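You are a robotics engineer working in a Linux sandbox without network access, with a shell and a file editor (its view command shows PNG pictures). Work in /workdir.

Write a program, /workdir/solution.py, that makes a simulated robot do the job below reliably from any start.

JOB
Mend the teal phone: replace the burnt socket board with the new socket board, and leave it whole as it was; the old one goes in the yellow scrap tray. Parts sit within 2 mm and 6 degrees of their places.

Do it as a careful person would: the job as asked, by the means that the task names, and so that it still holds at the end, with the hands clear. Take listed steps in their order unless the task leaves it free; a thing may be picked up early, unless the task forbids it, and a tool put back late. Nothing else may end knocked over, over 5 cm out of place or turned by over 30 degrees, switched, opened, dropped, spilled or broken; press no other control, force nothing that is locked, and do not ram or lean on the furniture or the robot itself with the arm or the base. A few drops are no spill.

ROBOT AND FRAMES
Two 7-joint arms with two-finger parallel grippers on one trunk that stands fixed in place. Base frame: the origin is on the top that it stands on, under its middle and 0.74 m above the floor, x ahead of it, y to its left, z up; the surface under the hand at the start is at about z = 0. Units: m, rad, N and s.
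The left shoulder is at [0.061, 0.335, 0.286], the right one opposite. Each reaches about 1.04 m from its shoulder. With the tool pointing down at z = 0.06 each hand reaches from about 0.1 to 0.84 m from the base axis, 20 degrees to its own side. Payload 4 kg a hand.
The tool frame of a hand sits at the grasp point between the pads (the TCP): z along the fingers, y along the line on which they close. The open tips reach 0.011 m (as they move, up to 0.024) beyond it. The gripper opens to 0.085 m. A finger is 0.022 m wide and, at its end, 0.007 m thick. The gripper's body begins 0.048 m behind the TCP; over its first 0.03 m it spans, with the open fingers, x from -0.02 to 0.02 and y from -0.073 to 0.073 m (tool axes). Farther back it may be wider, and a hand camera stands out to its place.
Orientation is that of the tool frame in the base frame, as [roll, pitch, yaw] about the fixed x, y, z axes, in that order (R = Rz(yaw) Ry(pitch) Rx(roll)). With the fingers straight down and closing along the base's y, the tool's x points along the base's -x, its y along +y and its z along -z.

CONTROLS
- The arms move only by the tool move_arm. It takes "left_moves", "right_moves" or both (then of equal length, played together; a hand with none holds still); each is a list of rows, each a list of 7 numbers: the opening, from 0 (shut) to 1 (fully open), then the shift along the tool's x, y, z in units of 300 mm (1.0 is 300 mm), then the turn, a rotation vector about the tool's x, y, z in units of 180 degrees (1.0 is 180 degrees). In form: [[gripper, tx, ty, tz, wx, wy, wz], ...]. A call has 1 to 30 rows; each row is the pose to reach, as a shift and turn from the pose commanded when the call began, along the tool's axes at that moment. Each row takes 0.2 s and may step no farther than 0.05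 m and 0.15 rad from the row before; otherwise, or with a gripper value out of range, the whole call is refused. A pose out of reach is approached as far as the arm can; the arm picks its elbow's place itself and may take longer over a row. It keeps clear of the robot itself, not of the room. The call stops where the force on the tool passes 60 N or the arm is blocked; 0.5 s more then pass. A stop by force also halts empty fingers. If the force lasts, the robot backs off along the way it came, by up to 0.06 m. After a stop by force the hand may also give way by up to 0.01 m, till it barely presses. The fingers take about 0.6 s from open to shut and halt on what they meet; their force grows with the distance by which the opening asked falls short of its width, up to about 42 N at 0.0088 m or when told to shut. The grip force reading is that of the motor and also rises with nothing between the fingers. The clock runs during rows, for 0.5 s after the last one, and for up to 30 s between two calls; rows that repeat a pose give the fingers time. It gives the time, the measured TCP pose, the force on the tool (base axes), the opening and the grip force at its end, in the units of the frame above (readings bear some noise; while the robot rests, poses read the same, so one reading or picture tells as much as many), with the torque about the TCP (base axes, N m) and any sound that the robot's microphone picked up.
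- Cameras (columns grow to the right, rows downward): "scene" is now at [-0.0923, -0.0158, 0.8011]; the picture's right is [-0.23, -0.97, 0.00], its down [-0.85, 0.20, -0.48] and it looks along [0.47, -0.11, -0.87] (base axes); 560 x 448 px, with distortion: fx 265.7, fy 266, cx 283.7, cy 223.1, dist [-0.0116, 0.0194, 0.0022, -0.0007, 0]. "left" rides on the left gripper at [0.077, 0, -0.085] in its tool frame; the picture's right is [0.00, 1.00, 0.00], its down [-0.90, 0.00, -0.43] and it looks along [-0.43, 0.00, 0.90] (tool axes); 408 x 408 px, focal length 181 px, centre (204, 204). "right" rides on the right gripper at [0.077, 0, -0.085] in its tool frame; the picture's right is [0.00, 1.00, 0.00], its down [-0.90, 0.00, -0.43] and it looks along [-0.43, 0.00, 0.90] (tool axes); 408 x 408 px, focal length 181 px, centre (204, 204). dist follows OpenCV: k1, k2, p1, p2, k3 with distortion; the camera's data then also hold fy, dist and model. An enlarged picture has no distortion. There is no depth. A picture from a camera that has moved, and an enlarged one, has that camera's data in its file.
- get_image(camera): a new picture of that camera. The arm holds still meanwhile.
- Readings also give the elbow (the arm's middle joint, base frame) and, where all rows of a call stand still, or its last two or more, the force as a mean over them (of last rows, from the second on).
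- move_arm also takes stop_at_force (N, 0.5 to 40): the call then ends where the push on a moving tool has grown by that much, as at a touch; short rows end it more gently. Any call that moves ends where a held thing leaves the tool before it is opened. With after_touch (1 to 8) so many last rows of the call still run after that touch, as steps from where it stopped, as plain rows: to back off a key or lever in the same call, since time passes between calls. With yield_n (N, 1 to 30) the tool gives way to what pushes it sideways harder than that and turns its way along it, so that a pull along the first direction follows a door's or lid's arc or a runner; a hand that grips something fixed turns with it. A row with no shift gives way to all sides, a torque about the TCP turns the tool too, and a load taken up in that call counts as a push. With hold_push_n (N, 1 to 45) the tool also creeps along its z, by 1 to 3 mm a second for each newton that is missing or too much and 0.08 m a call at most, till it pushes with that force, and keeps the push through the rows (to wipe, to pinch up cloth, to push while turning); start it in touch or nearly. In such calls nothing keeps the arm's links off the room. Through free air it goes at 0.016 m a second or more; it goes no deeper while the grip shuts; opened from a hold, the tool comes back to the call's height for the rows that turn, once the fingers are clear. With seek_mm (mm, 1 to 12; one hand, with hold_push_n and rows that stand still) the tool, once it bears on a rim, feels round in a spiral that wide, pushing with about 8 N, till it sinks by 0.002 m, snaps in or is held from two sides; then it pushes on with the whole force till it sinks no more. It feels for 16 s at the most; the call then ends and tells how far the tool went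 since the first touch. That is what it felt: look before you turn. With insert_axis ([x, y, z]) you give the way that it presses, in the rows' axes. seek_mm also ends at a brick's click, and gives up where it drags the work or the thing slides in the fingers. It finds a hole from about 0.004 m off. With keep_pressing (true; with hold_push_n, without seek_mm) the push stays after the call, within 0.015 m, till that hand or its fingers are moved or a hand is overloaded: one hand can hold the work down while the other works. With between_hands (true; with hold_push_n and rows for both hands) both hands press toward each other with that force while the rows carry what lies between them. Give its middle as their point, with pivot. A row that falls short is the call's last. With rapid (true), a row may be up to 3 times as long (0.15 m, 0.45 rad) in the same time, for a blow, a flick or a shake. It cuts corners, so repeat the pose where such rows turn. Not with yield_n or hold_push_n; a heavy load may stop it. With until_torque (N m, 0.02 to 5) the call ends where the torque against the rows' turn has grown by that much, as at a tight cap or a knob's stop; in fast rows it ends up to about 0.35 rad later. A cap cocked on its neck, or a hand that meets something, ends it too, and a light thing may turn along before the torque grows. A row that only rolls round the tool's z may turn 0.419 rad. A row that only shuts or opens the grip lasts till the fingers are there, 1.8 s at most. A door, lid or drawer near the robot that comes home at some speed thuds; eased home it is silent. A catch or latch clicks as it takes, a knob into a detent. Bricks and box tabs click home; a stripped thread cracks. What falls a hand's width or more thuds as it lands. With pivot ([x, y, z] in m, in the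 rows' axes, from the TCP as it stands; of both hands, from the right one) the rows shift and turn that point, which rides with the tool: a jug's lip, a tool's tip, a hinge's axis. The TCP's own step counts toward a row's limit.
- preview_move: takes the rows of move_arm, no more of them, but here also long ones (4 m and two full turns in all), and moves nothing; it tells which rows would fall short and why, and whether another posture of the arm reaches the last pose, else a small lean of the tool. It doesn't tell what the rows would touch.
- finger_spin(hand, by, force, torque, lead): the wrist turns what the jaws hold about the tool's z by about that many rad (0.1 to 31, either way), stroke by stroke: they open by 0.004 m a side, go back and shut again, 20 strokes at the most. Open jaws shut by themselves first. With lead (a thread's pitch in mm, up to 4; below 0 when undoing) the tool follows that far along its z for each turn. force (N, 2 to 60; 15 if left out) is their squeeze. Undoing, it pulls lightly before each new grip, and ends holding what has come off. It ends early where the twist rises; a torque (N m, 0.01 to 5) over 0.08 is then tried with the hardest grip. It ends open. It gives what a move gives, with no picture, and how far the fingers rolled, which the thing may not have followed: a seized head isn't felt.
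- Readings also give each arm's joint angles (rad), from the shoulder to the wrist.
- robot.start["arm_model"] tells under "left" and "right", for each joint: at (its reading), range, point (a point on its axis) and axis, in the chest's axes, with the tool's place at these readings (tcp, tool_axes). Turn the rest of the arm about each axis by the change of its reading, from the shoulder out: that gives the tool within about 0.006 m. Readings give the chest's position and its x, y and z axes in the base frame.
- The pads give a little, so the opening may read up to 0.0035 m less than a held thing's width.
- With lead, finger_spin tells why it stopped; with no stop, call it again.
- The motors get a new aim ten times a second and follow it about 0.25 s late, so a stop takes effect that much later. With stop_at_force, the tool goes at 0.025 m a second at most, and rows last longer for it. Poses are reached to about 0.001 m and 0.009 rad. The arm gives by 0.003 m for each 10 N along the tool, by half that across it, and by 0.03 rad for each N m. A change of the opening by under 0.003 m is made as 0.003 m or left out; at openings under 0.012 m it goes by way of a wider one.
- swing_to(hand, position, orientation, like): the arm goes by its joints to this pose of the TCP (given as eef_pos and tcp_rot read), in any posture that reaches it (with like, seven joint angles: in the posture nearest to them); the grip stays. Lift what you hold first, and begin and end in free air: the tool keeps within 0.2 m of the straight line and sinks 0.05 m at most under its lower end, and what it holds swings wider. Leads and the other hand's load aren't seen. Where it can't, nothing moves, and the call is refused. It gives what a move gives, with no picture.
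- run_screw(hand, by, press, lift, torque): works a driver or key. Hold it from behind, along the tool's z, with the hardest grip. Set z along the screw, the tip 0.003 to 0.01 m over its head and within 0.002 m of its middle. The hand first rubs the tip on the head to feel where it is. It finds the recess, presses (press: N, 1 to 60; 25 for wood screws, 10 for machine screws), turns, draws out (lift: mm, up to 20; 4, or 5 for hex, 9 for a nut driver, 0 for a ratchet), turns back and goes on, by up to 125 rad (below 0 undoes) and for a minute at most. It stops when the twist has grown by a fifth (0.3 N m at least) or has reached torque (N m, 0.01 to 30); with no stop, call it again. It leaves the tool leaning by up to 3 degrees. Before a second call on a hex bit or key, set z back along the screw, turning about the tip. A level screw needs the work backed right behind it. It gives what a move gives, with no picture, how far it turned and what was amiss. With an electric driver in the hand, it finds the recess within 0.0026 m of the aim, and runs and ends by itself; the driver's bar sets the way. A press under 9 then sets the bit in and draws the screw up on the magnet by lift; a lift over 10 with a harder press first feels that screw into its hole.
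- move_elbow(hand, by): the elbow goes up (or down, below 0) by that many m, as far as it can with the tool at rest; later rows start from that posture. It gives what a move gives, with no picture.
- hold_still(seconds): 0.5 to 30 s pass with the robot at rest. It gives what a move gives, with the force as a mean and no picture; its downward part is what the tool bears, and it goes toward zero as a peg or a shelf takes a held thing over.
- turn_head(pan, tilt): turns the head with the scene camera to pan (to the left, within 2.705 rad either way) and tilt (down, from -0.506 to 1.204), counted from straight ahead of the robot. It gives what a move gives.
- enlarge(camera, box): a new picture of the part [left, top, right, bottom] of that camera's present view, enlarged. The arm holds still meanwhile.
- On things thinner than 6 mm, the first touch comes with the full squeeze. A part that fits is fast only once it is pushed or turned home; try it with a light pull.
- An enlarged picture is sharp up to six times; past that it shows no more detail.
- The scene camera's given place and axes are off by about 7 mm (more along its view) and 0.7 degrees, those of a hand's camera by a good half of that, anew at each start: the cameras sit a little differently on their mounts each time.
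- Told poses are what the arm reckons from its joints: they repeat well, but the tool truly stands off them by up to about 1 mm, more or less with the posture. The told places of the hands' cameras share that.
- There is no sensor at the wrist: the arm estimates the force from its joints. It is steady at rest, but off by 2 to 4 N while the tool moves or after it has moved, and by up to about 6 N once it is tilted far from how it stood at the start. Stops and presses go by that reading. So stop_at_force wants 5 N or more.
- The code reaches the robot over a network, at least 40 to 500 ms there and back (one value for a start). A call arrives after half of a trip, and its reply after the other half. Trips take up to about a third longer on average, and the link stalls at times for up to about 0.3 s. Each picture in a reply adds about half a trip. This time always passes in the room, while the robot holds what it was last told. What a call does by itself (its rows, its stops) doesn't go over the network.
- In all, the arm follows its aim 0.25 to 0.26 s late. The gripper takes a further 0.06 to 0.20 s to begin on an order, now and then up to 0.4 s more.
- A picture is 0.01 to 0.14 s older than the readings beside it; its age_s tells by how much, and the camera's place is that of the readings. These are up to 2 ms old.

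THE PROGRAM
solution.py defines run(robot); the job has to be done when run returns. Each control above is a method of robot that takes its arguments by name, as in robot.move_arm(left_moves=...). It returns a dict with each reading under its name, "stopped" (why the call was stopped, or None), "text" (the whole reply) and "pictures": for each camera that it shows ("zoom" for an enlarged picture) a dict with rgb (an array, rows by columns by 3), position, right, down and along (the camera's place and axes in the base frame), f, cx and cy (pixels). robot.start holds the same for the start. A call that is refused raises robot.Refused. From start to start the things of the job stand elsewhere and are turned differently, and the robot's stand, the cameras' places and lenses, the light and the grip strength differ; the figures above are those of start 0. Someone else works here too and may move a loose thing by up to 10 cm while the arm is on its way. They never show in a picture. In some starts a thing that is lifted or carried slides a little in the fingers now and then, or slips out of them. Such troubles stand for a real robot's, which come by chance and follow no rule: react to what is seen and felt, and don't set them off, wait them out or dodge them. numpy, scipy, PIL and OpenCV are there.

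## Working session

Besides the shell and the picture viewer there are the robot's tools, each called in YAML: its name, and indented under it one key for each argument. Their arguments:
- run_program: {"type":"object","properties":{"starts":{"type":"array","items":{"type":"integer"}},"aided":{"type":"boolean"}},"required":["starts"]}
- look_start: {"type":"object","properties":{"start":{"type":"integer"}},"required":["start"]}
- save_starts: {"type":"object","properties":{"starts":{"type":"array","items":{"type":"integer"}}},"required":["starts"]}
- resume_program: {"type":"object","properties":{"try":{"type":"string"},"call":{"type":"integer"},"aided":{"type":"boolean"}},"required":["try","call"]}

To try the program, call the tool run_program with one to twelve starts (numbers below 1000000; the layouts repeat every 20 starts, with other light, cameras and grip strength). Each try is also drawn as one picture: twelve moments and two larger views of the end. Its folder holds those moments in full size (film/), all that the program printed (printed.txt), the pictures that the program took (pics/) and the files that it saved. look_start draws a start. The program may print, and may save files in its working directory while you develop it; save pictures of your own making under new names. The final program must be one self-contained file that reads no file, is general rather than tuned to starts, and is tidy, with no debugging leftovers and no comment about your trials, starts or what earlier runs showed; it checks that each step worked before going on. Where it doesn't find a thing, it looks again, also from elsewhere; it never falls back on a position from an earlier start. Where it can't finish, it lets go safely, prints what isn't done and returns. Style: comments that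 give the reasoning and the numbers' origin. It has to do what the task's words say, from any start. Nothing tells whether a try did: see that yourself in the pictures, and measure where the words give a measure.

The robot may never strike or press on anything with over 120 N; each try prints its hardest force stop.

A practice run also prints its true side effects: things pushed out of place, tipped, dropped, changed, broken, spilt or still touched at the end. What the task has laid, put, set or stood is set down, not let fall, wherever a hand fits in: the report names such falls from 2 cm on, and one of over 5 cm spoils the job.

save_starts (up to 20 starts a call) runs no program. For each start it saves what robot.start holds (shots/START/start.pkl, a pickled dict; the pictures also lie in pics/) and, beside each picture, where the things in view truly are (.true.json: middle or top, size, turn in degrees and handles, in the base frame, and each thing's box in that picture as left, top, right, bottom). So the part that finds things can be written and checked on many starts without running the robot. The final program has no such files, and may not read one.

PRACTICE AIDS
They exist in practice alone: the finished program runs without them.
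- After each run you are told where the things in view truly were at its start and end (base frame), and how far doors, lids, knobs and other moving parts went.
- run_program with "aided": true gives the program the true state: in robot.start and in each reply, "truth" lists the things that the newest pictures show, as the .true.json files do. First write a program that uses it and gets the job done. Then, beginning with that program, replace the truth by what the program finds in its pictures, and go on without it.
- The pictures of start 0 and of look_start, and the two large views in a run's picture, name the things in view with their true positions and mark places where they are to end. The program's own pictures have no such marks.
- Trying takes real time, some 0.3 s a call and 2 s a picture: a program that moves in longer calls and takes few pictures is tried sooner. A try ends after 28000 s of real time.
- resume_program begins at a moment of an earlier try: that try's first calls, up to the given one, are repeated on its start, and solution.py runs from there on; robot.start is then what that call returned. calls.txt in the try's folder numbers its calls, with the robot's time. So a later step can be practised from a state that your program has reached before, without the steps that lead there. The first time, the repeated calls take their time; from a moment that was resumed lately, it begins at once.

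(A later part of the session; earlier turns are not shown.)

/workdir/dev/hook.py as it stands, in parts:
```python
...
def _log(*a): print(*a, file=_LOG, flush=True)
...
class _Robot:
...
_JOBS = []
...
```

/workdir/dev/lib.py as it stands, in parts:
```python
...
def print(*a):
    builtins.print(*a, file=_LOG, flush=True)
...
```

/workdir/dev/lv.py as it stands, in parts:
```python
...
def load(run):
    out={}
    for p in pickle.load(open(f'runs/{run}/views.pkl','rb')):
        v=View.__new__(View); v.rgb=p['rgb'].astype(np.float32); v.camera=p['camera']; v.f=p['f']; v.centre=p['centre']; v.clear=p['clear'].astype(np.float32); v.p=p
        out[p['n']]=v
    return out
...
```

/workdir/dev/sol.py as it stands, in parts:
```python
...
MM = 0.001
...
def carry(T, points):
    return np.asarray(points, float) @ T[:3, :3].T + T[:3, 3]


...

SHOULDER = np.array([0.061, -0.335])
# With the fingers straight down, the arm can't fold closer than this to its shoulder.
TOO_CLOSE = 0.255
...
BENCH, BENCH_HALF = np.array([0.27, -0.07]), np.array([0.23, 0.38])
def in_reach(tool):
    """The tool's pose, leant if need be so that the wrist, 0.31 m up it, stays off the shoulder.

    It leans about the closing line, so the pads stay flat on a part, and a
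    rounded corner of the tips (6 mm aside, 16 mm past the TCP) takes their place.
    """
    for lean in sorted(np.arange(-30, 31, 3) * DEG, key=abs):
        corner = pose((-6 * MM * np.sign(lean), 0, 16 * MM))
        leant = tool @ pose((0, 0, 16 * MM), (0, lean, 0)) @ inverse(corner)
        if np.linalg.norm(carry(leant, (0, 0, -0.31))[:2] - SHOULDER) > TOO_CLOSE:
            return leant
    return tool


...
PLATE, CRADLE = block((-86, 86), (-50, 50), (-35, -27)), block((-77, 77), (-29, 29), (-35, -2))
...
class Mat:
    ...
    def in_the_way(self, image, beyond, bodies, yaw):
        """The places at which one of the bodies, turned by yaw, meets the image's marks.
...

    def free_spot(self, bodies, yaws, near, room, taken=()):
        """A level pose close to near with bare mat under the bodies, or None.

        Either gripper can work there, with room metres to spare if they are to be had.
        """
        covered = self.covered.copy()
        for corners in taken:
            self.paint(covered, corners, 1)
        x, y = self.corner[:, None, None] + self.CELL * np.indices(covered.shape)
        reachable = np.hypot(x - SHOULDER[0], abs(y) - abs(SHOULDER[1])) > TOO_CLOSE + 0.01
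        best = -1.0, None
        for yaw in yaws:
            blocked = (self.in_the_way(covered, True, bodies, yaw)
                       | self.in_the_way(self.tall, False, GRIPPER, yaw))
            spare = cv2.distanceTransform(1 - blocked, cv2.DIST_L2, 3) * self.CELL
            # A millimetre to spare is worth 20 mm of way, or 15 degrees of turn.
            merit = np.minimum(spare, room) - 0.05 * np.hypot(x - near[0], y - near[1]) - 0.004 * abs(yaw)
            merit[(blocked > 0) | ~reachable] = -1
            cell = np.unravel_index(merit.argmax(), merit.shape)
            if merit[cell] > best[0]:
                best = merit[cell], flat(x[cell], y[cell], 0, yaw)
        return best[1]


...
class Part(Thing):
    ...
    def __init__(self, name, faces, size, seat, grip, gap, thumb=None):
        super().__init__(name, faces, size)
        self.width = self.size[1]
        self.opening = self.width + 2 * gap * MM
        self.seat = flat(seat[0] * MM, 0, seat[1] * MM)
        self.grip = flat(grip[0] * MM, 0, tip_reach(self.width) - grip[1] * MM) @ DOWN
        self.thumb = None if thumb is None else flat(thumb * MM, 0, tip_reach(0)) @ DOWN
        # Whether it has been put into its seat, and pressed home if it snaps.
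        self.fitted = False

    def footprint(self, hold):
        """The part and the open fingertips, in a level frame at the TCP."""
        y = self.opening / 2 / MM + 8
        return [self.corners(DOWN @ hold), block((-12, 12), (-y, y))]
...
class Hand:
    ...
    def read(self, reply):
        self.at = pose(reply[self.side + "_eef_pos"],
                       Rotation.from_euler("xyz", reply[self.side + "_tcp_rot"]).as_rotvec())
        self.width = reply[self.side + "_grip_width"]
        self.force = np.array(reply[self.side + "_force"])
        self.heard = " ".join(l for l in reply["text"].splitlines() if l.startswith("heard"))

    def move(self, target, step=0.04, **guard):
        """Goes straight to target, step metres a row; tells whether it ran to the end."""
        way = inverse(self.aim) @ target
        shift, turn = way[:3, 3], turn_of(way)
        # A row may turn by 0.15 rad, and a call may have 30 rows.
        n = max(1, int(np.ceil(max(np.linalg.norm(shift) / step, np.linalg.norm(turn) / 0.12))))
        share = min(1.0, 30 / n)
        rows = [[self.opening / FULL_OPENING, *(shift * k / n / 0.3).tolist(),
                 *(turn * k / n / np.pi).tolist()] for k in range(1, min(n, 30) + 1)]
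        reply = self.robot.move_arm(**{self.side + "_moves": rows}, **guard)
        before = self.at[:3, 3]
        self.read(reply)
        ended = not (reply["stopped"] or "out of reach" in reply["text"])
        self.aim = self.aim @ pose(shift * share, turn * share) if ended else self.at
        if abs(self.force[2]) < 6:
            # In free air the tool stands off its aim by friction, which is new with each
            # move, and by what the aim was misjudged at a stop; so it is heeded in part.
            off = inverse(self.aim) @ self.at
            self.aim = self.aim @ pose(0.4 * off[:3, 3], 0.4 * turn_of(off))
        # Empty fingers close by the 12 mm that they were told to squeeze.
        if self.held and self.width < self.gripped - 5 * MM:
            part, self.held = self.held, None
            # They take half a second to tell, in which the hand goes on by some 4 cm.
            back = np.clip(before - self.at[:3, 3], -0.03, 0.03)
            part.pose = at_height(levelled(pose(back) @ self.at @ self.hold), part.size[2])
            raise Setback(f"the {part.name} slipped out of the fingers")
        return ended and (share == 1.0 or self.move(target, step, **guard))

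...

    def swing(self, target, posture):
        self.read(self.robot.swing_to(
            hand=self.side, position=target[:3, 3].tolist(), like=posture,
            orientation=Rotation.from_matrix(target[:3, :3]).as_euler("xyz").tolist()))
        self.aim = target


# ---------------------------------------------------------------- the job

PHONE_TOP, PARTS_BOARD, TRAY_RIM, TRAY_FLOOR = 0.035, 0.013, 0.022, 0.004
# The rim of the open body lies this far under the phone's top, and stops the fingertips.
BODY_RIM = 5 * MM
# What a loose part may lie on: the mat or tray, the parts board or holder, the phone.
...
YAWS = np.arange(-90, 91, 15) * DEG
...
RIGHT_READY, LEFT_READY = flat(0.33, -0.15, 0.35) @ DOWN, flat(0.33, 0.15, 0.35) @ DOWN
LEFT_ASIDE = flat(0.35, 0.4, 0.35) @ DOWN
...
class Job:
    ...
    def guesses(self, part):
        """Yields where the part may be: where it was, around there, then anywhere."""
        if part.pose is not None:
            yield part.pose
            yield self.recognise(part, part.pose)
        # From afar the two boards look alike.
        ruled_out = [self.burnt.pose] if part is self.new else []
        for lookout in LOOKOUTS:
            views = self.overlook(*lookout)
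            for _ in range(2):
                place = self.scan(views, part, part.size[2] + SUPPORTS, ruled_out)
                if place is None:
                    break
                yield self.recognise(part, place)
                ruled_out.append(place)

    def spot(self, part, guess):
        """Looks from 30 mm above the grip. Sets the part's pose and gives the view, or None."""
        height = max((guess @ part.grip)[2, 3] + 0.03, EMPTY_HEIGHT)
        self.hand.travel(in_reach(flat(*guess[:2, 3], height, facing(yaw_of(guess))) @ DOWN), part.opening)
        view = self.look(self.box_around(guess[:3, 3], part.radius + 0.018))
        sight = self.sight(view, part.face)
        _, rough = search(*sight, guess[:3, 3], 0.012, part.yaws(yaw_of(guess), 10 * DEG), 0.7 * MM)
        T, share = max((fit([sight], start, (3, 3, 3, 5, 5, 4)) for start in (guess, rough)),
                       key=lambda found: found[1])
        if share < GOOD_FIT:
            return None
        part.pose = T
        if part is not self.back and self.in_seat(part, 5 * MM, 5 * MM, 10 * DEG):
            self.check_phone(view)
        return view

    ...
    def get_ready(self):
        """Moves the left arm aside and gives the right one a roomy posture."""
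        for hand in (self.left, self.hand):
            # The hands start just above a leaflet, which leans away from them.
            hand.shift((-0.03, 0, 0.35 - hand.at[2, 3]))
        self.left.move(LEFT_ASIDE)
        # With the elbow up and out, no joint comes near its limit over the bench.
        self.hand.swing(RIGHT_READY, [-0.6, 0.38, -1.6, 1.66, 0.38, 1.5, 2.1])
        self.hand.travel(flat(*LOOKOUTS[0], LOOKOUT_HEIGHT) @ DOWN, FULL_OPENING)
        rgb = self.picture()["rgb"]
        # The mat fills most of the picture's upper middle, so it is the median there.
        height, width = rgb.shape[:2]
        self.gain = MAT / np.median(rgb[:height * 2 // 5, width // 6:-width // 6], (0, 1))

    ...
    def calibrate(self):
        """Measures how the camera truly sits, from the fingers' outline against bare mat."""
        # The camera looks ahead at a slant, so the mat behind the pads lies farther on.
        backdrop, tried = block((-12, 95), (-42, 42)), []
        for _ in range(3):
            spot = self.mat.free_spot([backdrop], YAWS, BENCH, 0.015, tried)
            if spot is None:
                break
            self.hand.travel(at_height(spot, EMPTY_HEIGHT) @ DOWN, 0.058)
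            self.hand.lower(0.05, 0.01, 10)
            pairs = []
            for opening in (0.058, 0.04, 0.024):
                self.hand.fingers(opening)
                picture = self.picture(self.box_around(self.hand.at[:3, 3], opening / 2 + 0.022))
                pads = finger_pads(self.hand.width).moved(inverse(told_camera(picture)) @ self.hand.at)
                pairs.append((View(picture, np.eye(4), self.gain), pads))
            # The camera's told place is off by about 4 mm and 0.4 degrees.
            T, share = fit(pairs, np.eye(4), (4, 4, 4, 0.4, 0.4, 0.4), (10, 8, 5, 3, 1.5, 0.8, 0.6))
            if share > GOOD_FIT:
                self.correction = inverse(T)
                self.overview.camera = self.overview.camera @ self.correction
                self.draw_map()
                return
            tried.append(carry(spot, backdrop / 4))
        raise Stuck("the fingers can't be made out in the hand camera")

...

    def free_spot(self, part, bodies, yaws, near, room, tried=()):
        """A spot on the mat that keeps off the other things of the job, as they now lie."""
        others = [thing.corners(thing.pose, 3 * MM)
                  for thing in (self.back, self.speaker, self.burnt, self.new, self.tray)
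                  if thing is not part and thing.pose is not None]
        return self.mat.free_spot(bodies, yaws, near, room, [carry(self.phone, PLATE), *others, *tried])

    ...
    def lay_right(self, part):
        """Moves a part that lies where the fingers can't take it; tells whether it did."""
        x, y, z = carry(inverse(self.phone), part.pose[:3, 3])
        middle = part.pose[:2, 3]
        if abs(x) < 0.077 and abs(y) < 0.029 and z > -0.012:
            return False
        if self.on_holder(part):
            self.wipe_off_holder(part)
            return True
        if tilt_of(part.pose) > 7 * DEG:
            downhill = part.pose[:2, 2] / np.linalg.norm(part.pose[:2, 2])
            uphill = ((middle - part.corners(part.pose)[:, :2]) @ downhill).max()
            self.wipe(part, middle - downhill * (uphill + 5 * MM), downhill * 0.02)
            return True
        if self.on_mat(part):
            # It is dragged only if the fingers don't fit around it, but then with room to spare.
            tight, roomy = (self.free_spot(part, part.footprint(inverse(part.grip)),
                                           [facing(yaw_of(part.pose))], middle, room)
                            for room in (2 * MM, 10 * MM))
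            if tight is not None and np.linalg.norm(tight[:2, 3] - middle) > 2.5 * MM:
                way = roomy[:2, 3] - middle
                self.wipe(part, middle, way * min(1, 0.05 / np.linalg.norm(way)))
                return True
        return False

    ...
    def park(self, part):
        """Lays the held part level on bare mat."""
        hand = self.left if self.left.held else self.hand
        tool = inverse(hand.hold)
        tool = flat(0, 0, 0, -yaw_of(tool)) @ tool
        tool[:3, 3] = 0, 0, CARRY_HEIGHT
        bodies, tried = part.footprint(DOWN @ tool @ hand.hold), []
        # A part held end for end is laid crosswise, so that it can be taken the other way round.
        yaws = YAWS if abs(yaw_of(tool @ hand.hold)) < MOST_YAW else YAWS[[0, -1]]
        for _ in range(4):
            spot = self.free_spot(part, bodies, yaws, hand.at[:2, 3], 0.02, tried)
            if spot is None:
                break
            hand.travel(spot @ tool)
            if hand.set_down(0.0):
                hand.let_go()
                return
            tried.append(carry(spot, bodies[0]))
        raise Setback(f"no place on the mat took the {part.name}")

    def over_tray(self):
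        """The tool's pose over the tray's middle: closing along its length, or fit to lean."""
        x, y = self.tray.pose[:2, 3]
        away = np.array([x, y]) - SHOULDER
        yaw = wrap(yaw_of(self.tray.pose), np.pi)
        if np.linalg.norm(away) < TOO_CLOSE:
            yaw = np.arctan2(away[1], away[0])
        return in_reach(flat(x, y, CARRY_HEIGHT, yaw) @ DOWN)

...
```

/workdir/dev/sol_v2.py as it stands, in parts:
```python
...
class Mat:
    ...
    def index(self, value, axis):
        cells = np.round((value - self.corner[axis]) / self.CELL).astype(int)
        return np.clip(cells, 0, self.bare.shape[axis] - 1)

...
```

```bash
cd /workdir && grep -h 'out of reach' runs/027_start2/log.txt | cut -c1-420; grep 'turn_over' runs/027_start5/log.txt | sed -n 3,7p | cut -c1-330; grep -n '' runs/027_start2/calls.txt | sed -n '108,111p' | cut -c1-600;  grep -v 'search\| fit ' runs/027_start2/log.txt | grep -B8 -A32 -m1 'slipped out' | grep -v 'truth [^b]' | cut -c1-170
```

```text
109 t161 turn_over<bring<run [ 315.3 -229.1  347.8] [-70.   -2.8   4.6] F [ 2.1  2.4 -3.3] w27.5 g0 left [3.063, -0.881, 1.63, 2.08, -0.649, -0.358, 3.046] [0.3798, 0.3429, 0.5591] left hand out of reach, approached as far as the arm can: row 2 (row 2: joint 1, 7 at its end (1 is at the shoulder); short by 0.004 m and 0.0 rad)
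159 t241 turn_over<bring<run [ 315.7 -229.2  348.5] [-69.4  -2.5   4.1] F [ 1.9  3.4 -3.2] w44.3 g0 left [3.06, -0.869, 1.635, 2.066, -0.688, -0.326, 3.079] [0.3768, 0.344, 0.5622] left hand out of reach, approached as far as the arm can: row 1 (row 1: joint 1, 7 at its end (1 is at the shoulder); short by 0.005 m and 0.0 rad)
82 t108 turn_over<bring<run [ 321.3 -279.5  330.1] [ 79.6  87.  -55.7] F [ 3.6 -1.7 -0.8] w40.0 g35
83 t112 travel<turn_over<bring [ 312.9 -167.2  371.3] [-69.4  -2.8   4.3] F [ 0.9 -3.8  0.8] w28.1 g0 left [-0.243, 0.646, -1.447, 2.112, 0.141, -0.161, 2.131] [0.2981, 0.4001, 0.6261]
84 t114 turn_over<bring<run [ 317.4 -228.4  349. ] [-69.4  -2.6   4.3] F [ 1.9 -4.3  0.1] w28.1 g0 left [0.035, 0.682, -1.239, 2.011, 0.059, -0.232, 2.206] [0.3209, 0.3312, 0.616]
85 t116 turn_over<bring<run [ 318.  -242.7  344. ] [-69.8  -2.5   4.5] F [ 2.1 -3.8  1.4] w28.1 g0 left [0.091, 0.7, -1.199, 1.988, 0.059, -0.255, 2.204] [0.326, 0.3149, 0.6109]
86 t117 fingers<squeeze<turn_over [ 318.1 -242.7  344.3] [-69.8  -2.5   4.5] F [ 2.2 -3.1  1.9] w13.5 g34 left [0.089, 0.7, -1.201, 1.988, 0.059, -0.255, 2.206] [0.326, 0.3149, 0.6109]
108:108 158.8 s move_arm
109:109 160.6 s move_arm
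110:110 161.8 s move_arm
111:111 162.8 s move_arm
62 t89 fingers<squeeze<pick [ 273.6 -139.3   52.6] [0.  0.  0.4] F [ 0.1 -2.8  0.9] w40.0 g30
63 PIC check_grip<check_grip<pick [144, 179, 262, 297]
      truth burnt socket board [0.273, -0.14, 0.03] -90.0 0
    hold off nominal [-0.85 -0.45 -0.76  0.15 -0.04 -0.35]
64 t91 pick<bring<bring [ 273.3 -139.2   63.1] [0.1 0.1 0.4] F [-1.  -0.9 -0.2] w23.2 g0 stopped in row 9 (right hand): the held thing left the tool; the commanded pose i
!!!! the burnt board slipped out of the fingers
65 t92 withdraw<withdraw<bring [ 273.  -139.2   74.6] [0.1 0.  0.3] F [-1.3 -0.6 -1. ] w28.1 g0
66 t94 travel<spot<find [ 272.9 -139.3   74.5] [ 0.1  0.1 -0.1] F [-1.2 -0.1 -0.8] w48.1 g0
67 PIC spot<find<bring [160, 164, 246, 250]
      truth burnt socket board [0.271, -0.143, 0.032] -90.0 21
!!!! WIPE burnt board [ 266.87 -140.07    3.5    -0.49   -4.01   -0.11] start [ 232.56 -140.11] way [-20.    -0.02] 0.0
68 t95 travel<wipe<wipe [ 233.2 -140.5   75.7] [-0.   0.1  0.3] F [0.1 0.2 0.6] w0.0 g21
69 t101 lower<wipe<wipe [ 232.7 -140.1   32. ] [-0.  -0.   0.3] F [ 0.5 -0.2  0.5] w0.0 g21 stopped in row 24 (right hand): the force on the tool changed by as much as wa
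70 t102 lower<wipe<wipe [ 232.8 -140.1   32. ] [-0.  -0.   0.3] F [ 0.5 -0.7  0.2] w0.0 g21 stopped in row 3 (right hand): the force on the tool changed by as much as was
71 t102 wipe<wipe<wipe_off_holder [ 232.7 -140.1   32. ] [-0.  -0.   0.3] F [ 0.2 -1.   3.9] w0.0 g21
72 t105 wipe<wipe<wipe_off_holder [ 213.3 -140.2   30.4] [-0.  -0.   0.4] F [ 0.4 -0.8  0.5] w0.0 g21
73 t106 travel<spot<find [ 212.9 -140.    75.2] [0.  0.  0.3] F [0.2 0.1 0.2] w0.0 g22
74 t107 travel<spot<find [ 256.4 -140.5   75.1] [ 0.2  0.2 -0.2] F [-0.1  0.   0.9] w47.5 g0
75 PIC spot<find<bring [161, 164, 247, 250]
      truth burnt socket board [0.271, -0.143, 0.032] -90.0 21
76 t108 travel<recognise<recognise [ 257.  -139.9  119.6] [ 0.1 -0.  -0.2] F [-0.7 -0.4  0.7] w85.3 g0
77 PIC recognise<recognise<guesses [131, 117, 275, 261]
      truth burnt socket board [0.271, -0.143, 0.032] -90.0 21
    RECOG burnt board 0 [ 269.77 -142.55   34.61   -0.9   -23.16    0.16]
78 t112 travel<spot<find [ 269.1 -142.9  120. ] [-0.2 -0.3 -0.2] F [-0.5 -0.1  0.7] w48.3 g0
79 t114 travel<spot<find [ 269.2 -142.7   82.7] [-0.2 -0.3 -0.2] F [0.5 1.3 1.1] w48.3 g0
80 PIC spot<find<bring [154, 171, 254, 271]
```

```bash
cd /workdir && python3 - <<'E'
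import pickle,numpy as np
np.set_printoptions(precision=2,suppress=True,linewidth=200)
for k in range(20):
    s=pickle.load(open(f'/workdir/shots/{k}/start.pkl','rb')); print(k,np.array(s['left_eef_pos']),np.array(s['left_joint angles']),np.array(s['right_eef_pos']),np.array(s['right_joint angles']))
E
grep -m3 ' left \[' runs/027_start2/log.txt | cut -c1-250
```

```text
0 [0.44 0.13 0.27] [ 0.12  0.38 -0.53  1.55  0.2   1.26  2.47] [ 0.46 -0.29  0.3 ] [-0.75  0.66 -1.49  1.59  0.66  1.51  2.38]
1 [0.45 0.07 0.37] [ 0.4   0.41 -0.3   1.17  0.12  1.58  2.47] [ 0.37 -0.28  0.36] [ 2.   -0.49  1.25  1.7   0.46  1.6   2.36]
2 [ 0.46 -0.01  0.37] [ 0.81  0.52  0.23  0.97 -0.11  1.66  2.52] [ 0.41 -0.5   0.27] [ 0.04  0.26  0.64  1.73 -0.17  1.21 -2.5 ]
3 [0.45 0.09 0.26] [ 0.21  0.45 -0.52  1.5   0.23  1.25  2.39] [ 0.45 -0.3   0.28] [-0.79  0.7  -1.53  1.65  0.7   1.49  2.34]
4 [0.37 0.08 0.33] [ 0.47  0.23 -0.27  1.53  0.06  1.39  2.4 ] [ 0.37 -0.27  0.34] [ 2.04 -0.53  1.26  1.77  0.5   1.54  2.31]
5 [0.44 0.12 0.26] [ 0.13  0.41 -0.54  1.57  0.22  1.22  2.44] [ 0.4  -0.23  0.28] [-0.65  0.36 -1.25  1.76  0.36  1.28  2.46]
6 [0.54 0.09 0.32] [ 0.22  0.6  -0.51  1.06  0.28  1.54  2.48] [ 0.36 -0.28  0.36] [ 1.99 -0.54  1.19  1.74  0.5   1.62  2.31]
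7 [0.45 0.12 0.28] [ 0.13  0.39 -0.55  1.51  0.21  1.3   2.44] [ 0.46 -0.28  0.3 ] [-0.72  0.64 -1.46  1.56  0.64  1.51  2.39]
8 [0.37 0.07 0.32] [ 0.43  0.24 -0.33  1.54  0.08  1.37  2.37] [ 0.45 -0.3   0.31] [-0.79  0.65 -1.52  1.58  0.65  1.52  2.4 ]
9 [0.45 0.07 0.37] [ 0.38  0.41 -0.33  1.17  0.13  1.58  2.45] [ 0.46 -0.29  0.32] [-0.76  0.61 -1.47  1.53  0.61  1.54  2.44]
10 [0.5  0.21 0.27] [-0.36  0.6  -1.07  1.47  0.53  1.39  2.4 ] [ 0.52 -0.26  0.28] [-0.42  0.55 -0.93  1.44  0.44  1.38  2.61]
11 [ 0.46 -0.01  0.37] [ 0.76  0.53  0.12  0.95 -0.06  1.66  2.48] [ 0.5  -0.46  0.28] [ 0.31  0.48  0.95  1.5  -0.39  1.37 -2.48]
12 [0.45 0.08 0.35] [ 0.35  0.39 -0.34  1.25  0.13  1.52  2.47] [ 0.36 -0.28  0.36] [ 2.   -0.53  1.2   1.72  0.49  1.62  2.32]
13 [0.45 0.1  0.28] [ 0.15  0.41 -0.56  1.48  0.22  1.31  2.41] [ 0.46 -0.3   0.35] [-0.76  0.53 -1.41  1.46  0.52  1.59  2.53]
14 [0.44 0.14 0.31] [ 0.04  0.34 -0.61  1.49  0.2   1.37  2.49] [ 0.55 -0.38  0.26] [ 0.42  0.59  0.9   1.4  -0.46  1.37 -2.66]
15 [0.37 0.08 0.34] [ 0.43  0.23 -0.32  1.51  0.07  1.41  2.39] [ 0.46 -0.3   0.33] [-0.78  0.6  -1.48  1.53  0.59  1.55  2.45]
16 [0.54 0.09 0.29] [ 0.18  0.61 -0.53  1.15  0.3   1.45  2.47] [ 0.47 -0.27  0.27] [-0.67  0.69 -1.43  1.6   0.69  1.46  2.33]
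17 [0.46 0.06 0.37] [ 0.42  0.42 -0.29  1.15  0.12  1.59  2.45] [ 0.48 -0.42  0.27] [ 0.4   0.4   0.9   1.63 -0.32  1.27 -2.59]
18 [0.44 0.13 0.33] [-0.03  0.38 -0.76  1.43  0.26  1.44  2.41] [ 0.46 -0.29  0.33] [-0.76  0.58 -1.45  1.51  0.58  1.55  2.47]
19 [0.44 0.13 0.32] [ 0.09  0.36 -0.58  1.45  0.2   1.4   2.47] [ 0.42 -0.34  0.26] [ 2.08 -0.78  1.38  1.84  0.77  1.51  2.31]
1 t1 get_ready<run<run [429.9  -6.5 350.3] [-0.1  0.  -0. ] F [ 0.7 -0.3 -2.7] w85.3 g0 left [0.857, 0.456, 0.213, 1.133, -0.094, 1.56, 2.478] [0.1859, 0.1931, 0.6631]
3 t7 get_ready<run<run [349.4 399.8 349.8] [-0.3  0.  -0.1] F [ 1.3 -0.1 -1.5] w85.3 g0 left [1.278, -0.269, 1.234, 1.778, 0.25, 1.457, 3.06] [0.0391, 0.434, 0.6928]
107 t157 travel<turn_over<bring [ 311.  -167.7  370.9] [-69.9  -2.6   4.3] F [ 1.2  1.4 -2.2] w27.5 g0 left [2.813, -0.724, 1.56, 2.176, -0.34, -0.194, 2.653] [0.323, 0.407, 0.605]
```

```bash
cd /workdir && python3 - <<'E'
s=open('dev/sol.py').read()
def rep(a,b,n=1):
    global s
    assert s.count(a)==n,(s.count(a),a)
    s=s.replace(a,b)
a=s.index("    def swing(self, target, posture):"); b=s.index("# ---------------------------------------------------------------- the job")
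s=s[:a]+'''    def swing(self, target, posture):
        """Goes to target in about this posture if there is a way, and else in the one it has."""
        try:
            self.read(self.robot.swing_to(
                hand=self.side, position=target[:3, 3].tolist(), like=posture,
                orientation=Rotation.from_matrix(target[:3, :3]).as_euler("xyz").tolist()))
            self.aim = target
        except self.robot.Refused:
            self.move(target)


'''+s[b:]
rep("""        self.left.move(LEFT_ASIDE)
        # With the elbow up and out, no joint comes near its limit over the bench.
""","""        # With the elbows up and out, no joint comes near its limit over the bench.
        self.left.swing(LEFT_READY, [-0.6, 0.3, -1.5, 1.66, 0.3, 1.47, 2.2])
        self.left.move(LEFT_ASIDE)
""")
rep('"""Moves the left arm aside and gives the right one a roomy posture."""','"""Gives the arms roomy postures, moves the left one aside and balances the colours."""')
# shoulders
rep("SHOULDER = np.array([0.061, -0.335])\n","SHOULDERS = {\"left\": np.array([0.061, 0.335]), \"right\": np.array([0.061, -0.335])}\n")
rep("[:2] - SHOULDER) > TOO_CLOSE",'[:2] - SHOULDERS["right"]) > TOO_CLOSE')
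rep("away = np.array([x, y]) - SHOULDER\n",'away = np.array([x, y]) - SHOULDERS["right"]\n')
rep("def free_spot(self, bodies, yaws, near, room, taken=()):","def free_spot(self, bodies, yaws, near, room, sides, taken):")
rep("""        Either gripper can work there, with room metres to spare if they are to be had.""",
"""        A gripper has space there, with room metres to spare if they are to be had,
        and the arms on these sides reach it. taken holds more bodies to keep off.""")
rep("""        reachable = np.hypot(x - SHOULDER[0], abs(y) - abs(SHOULDER[1])) > TOO_CLOSE + 0.01
""","""        too_close = np.zeros_like(covered)
        for side in sides:
            too_close |= np.hypot(x - SHOULDERS[side][0], y - SHOULDERS[side][1]) < TOO_CLOSE
""")
rep("""            blocked = (self.in_the_way(covered, True, bodies, yaw)
""","""            blocked = (too_close | self.in_the_way(covered, True, bodies, yaw)
""")
rep("merit[(blocked > 0) | ~reachable] = -1","merit[blocked > 0] = -1")
rep("self.mat.free_spot([backdrop], YAWS, BENCH, 0.015, tried)",'self.mat.free_spot([backdrop], YAWS, BENCH, 0.015, ["right"], tried)')
rep("def free_spot(self, part, bodies, yaws, near, room, tried=()):","def free_spot(self, part, bodies, yaws, near, room, sides=(), tried=()):")
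rep("self.mat.free_spot(bodies, yaws, near, room, [carry(self.phone, PLATE), *others, *tried])","self.mat.free_spot(bodies, yaws, near, room, sides,\n                                  [carry(self.phone, PLATE), *others, *tried])")
rep("yaws, hand.at[:2, 3], 0.02, tried)",'yaws, hand.at[:2, 3], 0.02, {hand.side, "right"}, tried)')
rep("for room in (2 * MM, 10 * MM))","for room in (2 * MM, 6 * MM))")
# fallen parts
rep("""        self.fitted = False

""","""        self.fitted = False
        # Whether it has fallen since it was last seen, so that its pose is a rough guess.
        self.fallen = False

""")
rep("""            part, self.held = self.held, None
            # They take""","""            part, self.held = self.held, None
            part.fallen = True
            # They take""")
rep("""            yield part.pose
            yield self.recognise""","""            if not part.fallen:
                yield part.pose
            yield self.recognise""")
rep("""        part.pose = T
        if part is not self.back""","""        part.pose, part.fallen = T, False
        if part is not self.back""")
open('dev/sol.py','w').write(s)
E
cat > dev/e_drop.py <<'E'

# ==== experiment: lets go of the carried part at a random row, once per carry
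_RNG = []
_plan = dict(rows=None)
_bring = Job.bring
def bring(self, part, put, is_there):
    if not _RNG: _RNG.append(np.random.default_rng(int(abs(self.whole['position'][0] * 1e7)) % 100003 + SEED))
    _plan['rows'] = _RNG[0].uniform(0.005, 0.13 if part is not self.new else 0.19) if _RNG[0].random() < CHANCE.get(part.name, 0) else None
    _log('==== BRING', part.name, put.__name__, _plan)
    _bring(self, part, put, is_there)
Job.bring = bring
_getattr = _Robot.__getattr__
def _ga(s, name):
    w = _getattr(s, name)
    if name != 'move_arm': return w
    def mv(**k):
        j = _JOBS[0] if _JOBS else None
        if j and j.hand.held and 'right_moves' in k and _plan['rows'] is not None:
            rows = k['right_moves']; d = np.linalg.norm(rows[-1][1:4]) * 0.3
            if d > _plan['rows']:
                n = max(1, int(np.ceil(len(rows) * _plan['rows'] / d))); f = _plan['rows'] / d * len(rows) / n
                rows = [[r[0], *(np.array(r[1:]) * f).tolist()] for r in rows[:n]]
                _plan['rows'] = None
                w(**{**k, 'right_moves': rows})
                w(right_moves=[[(j.hand.gripped + 0.004) / 0.085, 0, 0, 0, 0, 0, 0]] * 2)
                r = w(right_moves=[[rows[0][0], 0, 0, 0, 0, 0, 0]]); r['stopped'] = 'emulated'
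                t = [t for t in s._r.get_image(camera='right')['truth'] if 'centre' in t and j.hand.held.name.split()[0] in t['name']]
                _log('==== DROP', j.hand.held.name, 'at', j.hand.at[:3, 3].round(3), np.array(r['right_eef_pos']) * 1000, [(x['centre'], x['yaw'], x['tilt']) for x in t])
                return r
            _plan['rows'] -= d
        return w(**k)
    return mv
_Robot.__getattr__ = _ga
SEED = 0
CHANCE = {'phone back': 1, 'loudspeaker': 1, 'burnt board': 1, 'new board': 1}
E
cat dev/sol.py dev/hook.py dev/e_drop.py > solution.py; python3 -c "import ast;ast.parse(open('solution.py').read())"
```

```text
(no output)
```

run_program:
  starts: [1,2,3,4,8,10]
  aided: true

```text
start 1: the program ran to its end; ended at 491 s after 309 calls; force stops 0; side effects: none; picture: runs/028_start1/film.png
truly, at the start (base frame, m): new socket board middle [0.223, 0.094, 0.015], turned -119.0 degrees; teal phone back middle [0.274, -0.04, 0.031], turned -90.0 degrees; yellow scrap tray top [0.153, -0.177, 0.004], turned -110.0 degrees; leaflet middle [0.488, -0.149, 0.133], turned -87.0 degrees; pencil middle [0.599, 0.236, 0.089], turned -9.0 degrees; pen middle [0.613, 0.208, 0.075], turned 49.0 degrees; pen middle [0.639, 0.204, 0.075], turned 111.0 degrees; pencil middle [0.662, 0.225, 0.089], turned 170.0 degrees; marker pen middle [0.627, 0.247, 0.072], turned 37.0 degrees; blue metal sleeve middle [0.381, 0.285, 0.043], turned -90.0 degrees; purple round cell middle [0.304, 0.241, 0.037], turned -90.0 degrees; pot of pens middle [0.63, 0.231, 0.049], turned -70.0 degrees; purple round cell middle [0.304, 0.273, 0.037], turned -90.0 degrees; yellow scrap tray middle [0.153, -0.177, 0.011], turned -110.0 degrees; small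 parts board middle [0.223, 0.094, 0.007], turned -119.0 degrees; purple round cell middle [0.304, 0.305, 0.037], turned -90.0 degrees
truly, at the end (base frame, m): new socket board middle [0.223, 0.094, 0.015], turned -119.0 degrees; loudspeaker module middle [0.153, -0.042, 0.003], turned -89.0 degrees; teal phone back middle [0.302, -0.156, 0.004], turned -89.0 degrees; burnt socket board middle [0.171, -0.043, 0.002], turned -87.0 degrees; yellow scrap tray top [0.153, -0.177, 0.004], turned -110.0 degrees; yellow scrap tray middle [0.153, -0.177, 0.011], turned -110.0 degrees; small parts board middle [0.223, 0.094, 0.007], turned -119.0 degrees; orange dust cap middle [0.179, 0.22, 0.005], turned -90.0 degrees; purple round cell middle [0.304, 0.369, 0.037], turned -90.0 degrees; orange dust cap middle [0.234, 0.22, 0.005], turned -90.0 degrees; purple round cell middle [0.304, 0.337, 0.037], turned -90.0 degrees; blue metal sleeve middle [0.381, 0.285, 0.043], turned -90.0 degrees; purple round cell middle [0.304, 0.305, 0.037], turned -90.0 degrees; purple round cell middle [0.304, 0.273, 0.037], turned -90.0 degrees; leaflet middle [0.548, 0.5, 0.133], turned -90.0 degrees; purple round cell middle [0.304, 0.241, 0.037], turned -90.0 degrees
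Trying again: the phone back slipped out of the fingers.
Trying again: the loudspeaker slipped out of the fingers.
Trying again: the burnt board slipped out of the fingers.
Trying again: the fingers didn't get down to the burnt board.
Trying again: the fingers didn't get down to the burnt board.
Trying again: the fingers didn't get down to the burnt board.
Stopped: the burnt board couldn't be brought to its place. Not done: put the burnt board in the tray; set the new board on its pins; snap the loudspeaker in; snap the back on.

start 2: the program ran to its end; ended at 799 s after 455 calls; force stops 0; side effects: bank dust1 tipped; bank dust1 was pushed out of place; bank dust0 was pushed out of place; picture: runs/028_start2/film.png
truly, at the start (base frame, m): new socket board middle [0.192, -0.1, 0.015], turned -119.0 degrees; teal phone back middle [0.324, -0.14, 0.031], turned -90.0 degrees; yellow scrap tray top [0.36, -0.313, 0.004], turned -73.0 degrees; yellow scrap tray middle [0.36, -0.313, 0.011], turned -73.0 degrees; leaflet middle [0.588, -0.251, 0.133], turned -96.0 degrees; pencil middle [0.649, 0.136, 0.089], turned -9.0 degrees; pen middle [0.663, 0.108, 0.075], turned 49.0 degrees; purple round cell middle [0.354, 0.141, 0.037], turned -90.0 degrees; blue metal sleeve middle [0.431, 0.185, 0.043], turned -90.0 degrees; pen middle [0.689, 0.104, 0.075], turned 111.0 degrees; purple round cell middle [0.354, 0.173, 0.037], turned -90.0 degrees; pencil middle [0.712, 0.125, 0.089], turned 170.0 degrees; marker pen middle [0.677, 0.147, 0.072], turned 37.0 degrees; purple round cell middle [0.354, 0.205, 0.037], turned -90.0 degrees; pot of pens middle [0.68, 0.131, 0.049], turned -70.0 degrees; orange dust cap middle [0.284, 0.12,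 0.005], turned -90.0 degrees
truly, at the end (base frame, m): teal phone back middle [0.324, -0.14, 0.031], turned -90.0 degrees; burnt socket board middle [0.36, -0.313, 0.006], turned -74.0 degrees; yellow scrap tray top [0.36, -0.313, 0.004], turned -73.0 degrees; small parts board middle [0.188, -0.1, 0.007], turned -117.0 degrees; yellow scrap tray middle [0.36, -0.313, 0.011], turned -73.0 degrees; leaflet middle [0.588, -0.251, 0.133], turned -96.0 degrees; purple round cell middle [0.358, 0.141, 0.037], turned -89.0 degrees; orange dust cap middle [0.232, 0.118, 0.005], turned -126.0 degrees; orange dust cap middle [0.223, 0.124, 0.005], turned -125.0 degrees; purple round cell middle [0.355, 0.269, 0.037], turned -88.0 degrees; steel assembly stand middle [0.314, 0.4, 0.009], turned -90.0 degrees; purple round cell middle [0.357, 0.173, 0.037], turned -89.0 degrees; purple round cell middle [0.356, 0.237, 0.037], turned -88.0 degrees; leaflet middle [0.598, 0.4, 0.133], turned -90.0 degrees; blue metal sleeve middle [0.431, 0.185, 0.043], turned -90.0 degrees; purple round cell middle [0.356, 0.205, 0.037], turned -88.0 degrees
Trying again: the phone back slipped out of the fingers.
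Trying again: the loudspeaker slipped out of the fingers.
Trying again: the burnt board slipped out of the fingers.
Trying again: the loudspeaker slipped out of the fingers.
Trying again: the loudspeaker slipped out of the fingers.
Trying again: the phone back slipped out of the fingers.
The phone is mended.

start 3: the program ran to its end; ended at 351 s after 227 calls; force stops 0; side effects: none; picture: runs/028_start3/film.png
truly, at the start (base frame, m): new socket board middle [0.317, 0.138, 0.015], turned -75.0 degrees; teal phone back middle [0.274, -0.04, 0.031], turned -90.0 degrees; yellow scrap tray top [0.149, -0.161, 0.004], turned -60.0 degrees; leaflet middle [0.549, -0.149, 0.133], turned -92.0 degrees; pencil middle [0.599, 0.236, 0.089], turned -9.0 degrees; pen middle [0.613, 0.208, 0.075], turned 49.0 degrees; pen middle [0.639, 0.204, 0.075], turned 111.0 degrees; small parts board middle [0.317, 0.138, 0.007], turned -75.0 degrees; blue metal sleeve middle [0.381, 0.285, 0.043], turned -90.0 degrees; pencil middle [0.662, 0.225, 0.089], turned 170.0 degrees; marker pen middle [0.627, 0.247, 0.072], turned 37.0 degrees; purple round cell middle [0.304, 0.241, 0.037], turned -90.0 degrees; pot of pens middle [0.63, 0.231, 0.049], turned -70.0 degrees; purple round cell middle [0.304, 0.273, 0.037], turned -90.0 degrees; purple round cell middle [0.304, 0.305, 0.037], turned -90.0 degrees; orange dust cap middle [0.234, 0.22, 0.005], turned -90.0 degrees
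truly, at the end (base frame, m): new socket board middle [0.317, 0.138, 0.015], turned -75.0 degrees; loudspeaker module middle [0.138, -0.036, 0.003], turned -91.0 degrees; teal phone back middle [0.293, -0.13, 0.004], turned -89.0 degrees; burnt socket board middle [0.201, -0.095, 0.008], turned -89.0 degrees; yellow scrap tray top [0.149, -0.161, 0.004], turned -60.0 degrees; yellow scrap tray middle [0.149, -0.161, 0.011], turned -60.0 degrees; small parts board middle [0.317, 0.138, 0.007], turned -75.0 degrees; orange dust cap middle [0.179, 0.22, 0.005], turned -90.0 degrees; purple round cell middle [0.304, 0.369, 0.037], turned -90.0 degrees; orange dust cap middle [0.234, 0.22, 0.005], turned -90.0 degrees; purple round cell middle [0.304, 0.337, 0.037], turned -90.0 degrees; blue metal sleeve middle [0.381, 0.285, 0.043], turned -90.0 degrees; purple round cell middle [0.304, 0.305, 0.037], turned -90.0 degrees; purple round cell middle [0.304, 0.273, 0.037], turned -90.0 degrees; leaflet middle [0.548, 0.5, 0.133], turned -90.0 degrees; purple round cell middle [0.304, 0.241, 0.037], turned -90.0 degrees
Trying again: the phone back slipped out of the fingers.
Trying again: the loudspeaker slipped out of the fingers.
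Trying again: the burnt board slipped out of the fingers.
Trying again: the fingers didn't get down to the burnt board.
Trying again: the fingers didn't get down to the burnt board.
Trying again: the fingers didn't get down to the burnt board.
Stopped: the burnt board couldn't be brought to its place. Not done: put the burnt board in the tray; set the new board on its pins; snap the loudspeaker in; snap the back on.

start 4: the program ran to its end; ended at 360 s after 281 calls; force stops 0; side effects: none; picture: runs/028_start4/film.png
truly, at the start (base frame, m): new socket board middle [0.128, 0.075, 0.015], turned -122.0 degrees; teal phone back middle [0.274, -0.04, 0.031], turned -90.0 degrees; yellow scrap tray top [0.214, -0.232, 0.004], turned -99.0 degrees; leaflet middle [0.528, -0.096, 0.133], turned -81.0 degrees; purple round cell middle [0.304, 0.241, 0.037], turned -90.0 degrees; blue metal sleeve middle [0.381, 0.285, 0.043], turned -90.0 degrees; purple round cell middle [0.304, 0.273, 0.037], turned -90.0 degrees; pencil middle [0.599, 0.236, 0.089], turned -9.0 degrees; yellow scrap tray middle [0.214, -0.232, 0.011], turned -99.0 degrees; pen middle [0.613, 0.208, 0.075], turned 49.0 degrees; purple round cell middle [0.304, 0.305, 0.037], turned -90.0 degrees; orange dust cap middle [0.234, 0.22, 0.005], turned -90.0 degrees; pen middle [0.639, 0.204, 0.075], turned 111.0 degrees; purple round cell middle [0.304, 0.337, 0.037], turned -90.0 degrees; black cell holder middle [0.304, 0.305, 0.008], turned -90.0 degrees; orange dust cap middle [0.179, 0.22, 0.005], turned -90.0 degrees
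truly, at the end (base frame, m): new socket board middle [0.223, -0.04, 0.03], turned -90.0 degrees; teal phone back middle [0.274, -0.04, 0.031], turned -90.0 degrees; burnt socket board middle [0.205, -0.239, 0.006], turned -56.0 degrees; yellow scrap tray top [0.214, -0.232, 0.004], turned -99.0 degrees; small parts board middle [0.128, 0.075, 0.007], turned -122.0 degrees; yellow scrap tray middle [0.214, -0.232, 0.011], turned -99.0 degrees; leaflet middle [0.528, -0.096, 0.133], turned -81.0 degrees; orange dust cap middle [0.234, 0.22, 0.005], turned -90.0 degrees; purple round cell middle [0.304, 0.241, 0.037], turned -90.0 degrees; purple round cell middle [0.304, 0.369, 0.037], turned -90.0 degrees; purple round cell middle [0.304, 0.337, 0.037], turned -90.0 degrees; orange dust cap middle [0.179, 0.22, 0.005], turned -90.0 degrees; blue metal sleeve middle [0.381, 0.285, 0.043], turned -90.0 degrees; purple round cell middle [0.304, 0.305, 0.037], turned -90.0 degrees; purple round cell middle [0.304, 0.273, 0.037], turned -90.0 degrees; leaflet middle [0.548, 0.5, 0.133], turned -90.0 degrees
Trying again: the phone back slipped out of the fingers.
Trying again: the loudspeaker slipped out of the fingers.
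Trying again: the burnt board slipped out of the fingers.
Trying again: the burnt board isn't to be made out in the fingers.
Trying again: the new board slipped out of the fingers.
Trying again: the loudspeaker slipped out of the fingers.
Trying again: the phone back slipped out of the fingers.
The phone is mended.

start 8: the program ran to its end; ended at 382 s after 251 calls; force stops 0; side effects: none; picture: runs/028_start8/film.png
truly, at the start (base frame, m): new socket board middle [0.28, 0.093, 0.015], turned -83.0 degrees; teal phone back middle [0.324, -0.09, 0.031], turned -90.0 degrees; yellow scrap tray top [0.147, -0.094, 0.004], turned -107.0 degrees; leaflet middle [0.566, -0.181, 0.133], turned -89.0 degrees; purple round cell middle [0.354, 0.191, 0.037], turned -90.0 degrees; purple round cell middle [0.354, 0.223, 0.037], turned -90.0 degrees; blue metal sleeve middle [0.431, 0.235, 0.043], turned -90.0 degrees; small parts board middle [0.28, 0.093, 0.007], turned -83.0 degrees; purple round cell middle [0.354, 0.255, 0.037], turned -90.0 degrees; orange dust cap middle [0.284, 0.17, 0.005], turned -90.0 degrees; purple round cell middle [0.354, 0.287, 0.037], turned -90.0 degrees; orange dust cap middle [0.229, 0.17, 0.005], turned -90.0 degrees; black cell holder middle [0.354, 0.255, 0.008], turned -90.0 degrees; purple round cell middle [0.354, 0.319, 0.037], turned -90.0 degrees; pencil middle [0.649, 0.186, 0.089], turned -9.0 degrees; white cell spacer middle [0.284, 0.275, 0.011], turned -90.0 degrees
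truly, at the end (base frame, m): new socket board middle [0.28, 0.093, 0.015], turned -83.0 degrees; loudspeaker module middle [0.253, -0.013, 0.003], turned -67.0 degrees; teal phone back middle [0.323, -0.173, 0.004], turned -90.0 degrees; burnt socket board middle [0.222, -0.095, 0.002], turned -70.0 degrees; yellow scrap tray top [0.147, -0.094, 0.004], turned -107.0 degrees; yellow scrap tray middle [0.147, -0.094, 0.011], turned -107.0 degrees; small parts board middle [0.28, 0.093, 0.007], turned -83.0 degrees; orange dust cap middle [0.229, 0.17, 0.005], turned -90.0 degrees; orange dust cap middle [0.284, 0.17, 0.005], turned -90.0 degrees; purple round cell middle [0.354, 0.319, 0.037], turned -90.0 degrees; purple round cell middle [0.354, 0.287, 0.037], turned -90.0 degrees; purple round cell middle [0.354, 0.255, 0.037], turned -90.0 degrees; purple round cell middle [0.354, 0.191, 0.037], turned -90.0 degrees; steel assembly stand middle [0.314, 0.45, 0.009], turned -90.0 degrees; blue metal sleeve middle [0.431, 0.235, 0.043], turned -90.0 degrees; purple round cell middle [0.354, 0.223, 0.037], turned -90.0 degrees
Trying again: the phone back slipped out of the fingers.
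Trying again: the loudspeaker slipped out of the fingers.
Trying again: the burnt board slipped out of the fingers.
Trying again: the fingers didn't get down to the burnt board.
Trying again: the fingers didn't get down to the burnt board.
Trying again: the fingers didn't get down to the burnt board.
Stopped: the burnt board couldn't be brought to its place. Not done: put the burnt board in the tray; set the new board on its pins; snap the loudspeaker in; snap the back on.

start 10: the program ran to its end; ended at 532 s after 315 calls; force stops 0; side effects: none; picture: runs/028_start10/film.png
truly, at the start (base frame, m): new socket board middle [0.38, 0.12, 0.015], turned -68.0 degrees; teal phone back middle [0.324, -0.04, 0.031], turned -90.0 degrees; yellow scrap tray top [0.172, 0.02, 0.004], turned 73.0 degrees; pencil middle [0.649, 0.236, 0.089], turned -9.0 degrees; leaflet middle [0.55, -0.143, 0.133], turned -88.0 degrees; pen middle [0.663, 0.208, 0.075], turned 49.0 degrees; blue metal sleeve middle [0.431, 0.285, 0.043], turned -90.0 degrees; pen middle [0.689, 0.204, 0.075], turned 111.0 degrees; marker pen middle [0.677, 0.247, 0.072], turned 37.0 degrees; pencil middle [0.712, 0.225, 0.089], turned 170.0 degrees; pen middle [0.699, 0.252, 0.075], turned -132.0 degrees; purple round cell middle [0.354, 0.241, 0.037], turned -90.0 degrees; purple round cell middle [0.354, 0.273, 0.037], turned -90.0 degrees; pot of pens middle [0.68, 0.231, 0.049], turned -70.0 degrees; purple round cell middle [0.354, 0.305, 0.037], turned -90.0 degrees; purple round cell middle [0.354, 0.337, 0.037], turned -90.0 degrees
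truly, at the end (base frame, m): new socket board middle [0.38, 0.12, 0.015], turned -68.0 degrees; loudspeaker module middle [0.282, 0.066, 0.003], turned -90.0 degrees; teal phone back middle [0.324, -0.155, 0.004], turned -90.0 degrees; burnt socket board middle [0.22, -0.018, 0.014], turned -20.0 degrees; yellow scrap tray top [0.171, 0.021, 0.004], turned 73.0 degrees; yellow scrap tray middle [0.171, 0.021, 0.011], turned 73.0 degrees; small parts board middle [0.38, 0.12, 0.007], turned -68.0 degrees; orange dust cap middle [0.229, 0.22, 0.005], turned -90.0 degrees; purple round cell middle [0.354, 0.369, 0.037], turned -90.0 degrees; purple round cell middle [0.354, 0.337, 0.037], turned -90.0 degrees; orange dust cap middle [0.284, 0.22, 0.005], turned -90.0 degrees; purple round cell middle [0.354, 0.305, 0.037], turned -90.0 degrees; blue metal sleeve middle [0.431, 0.285, 0.043], turned -90.0 degrees; purple round cell middle [0.354, 0.273, 0.037], turned -90.0 degrees; purple round cell middle [0.354, 0.241, 0.037], turned -90.0 degrees; white cell spacer middle [0.284, 0.325, 0.011], turned -90.0 degrees
Trying again: the phone back slipped out of the fingers.
Trying again: the loudspeaker slipped out of the fingers.
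Trying again: the burnt board slipped out of the fingers.
Trying again: the fingers didn't get down to the burnt board.
Trying again: the fingers didn't get down to the burnt board.
Trying again: the fingers didn't get down to the burnt board.
Stopped: the burnt board couldn't be brought to its place. Not done: put the burnt board in the tray; set the new board on its pins; snap the loudspeaker in; snap the back on.
```

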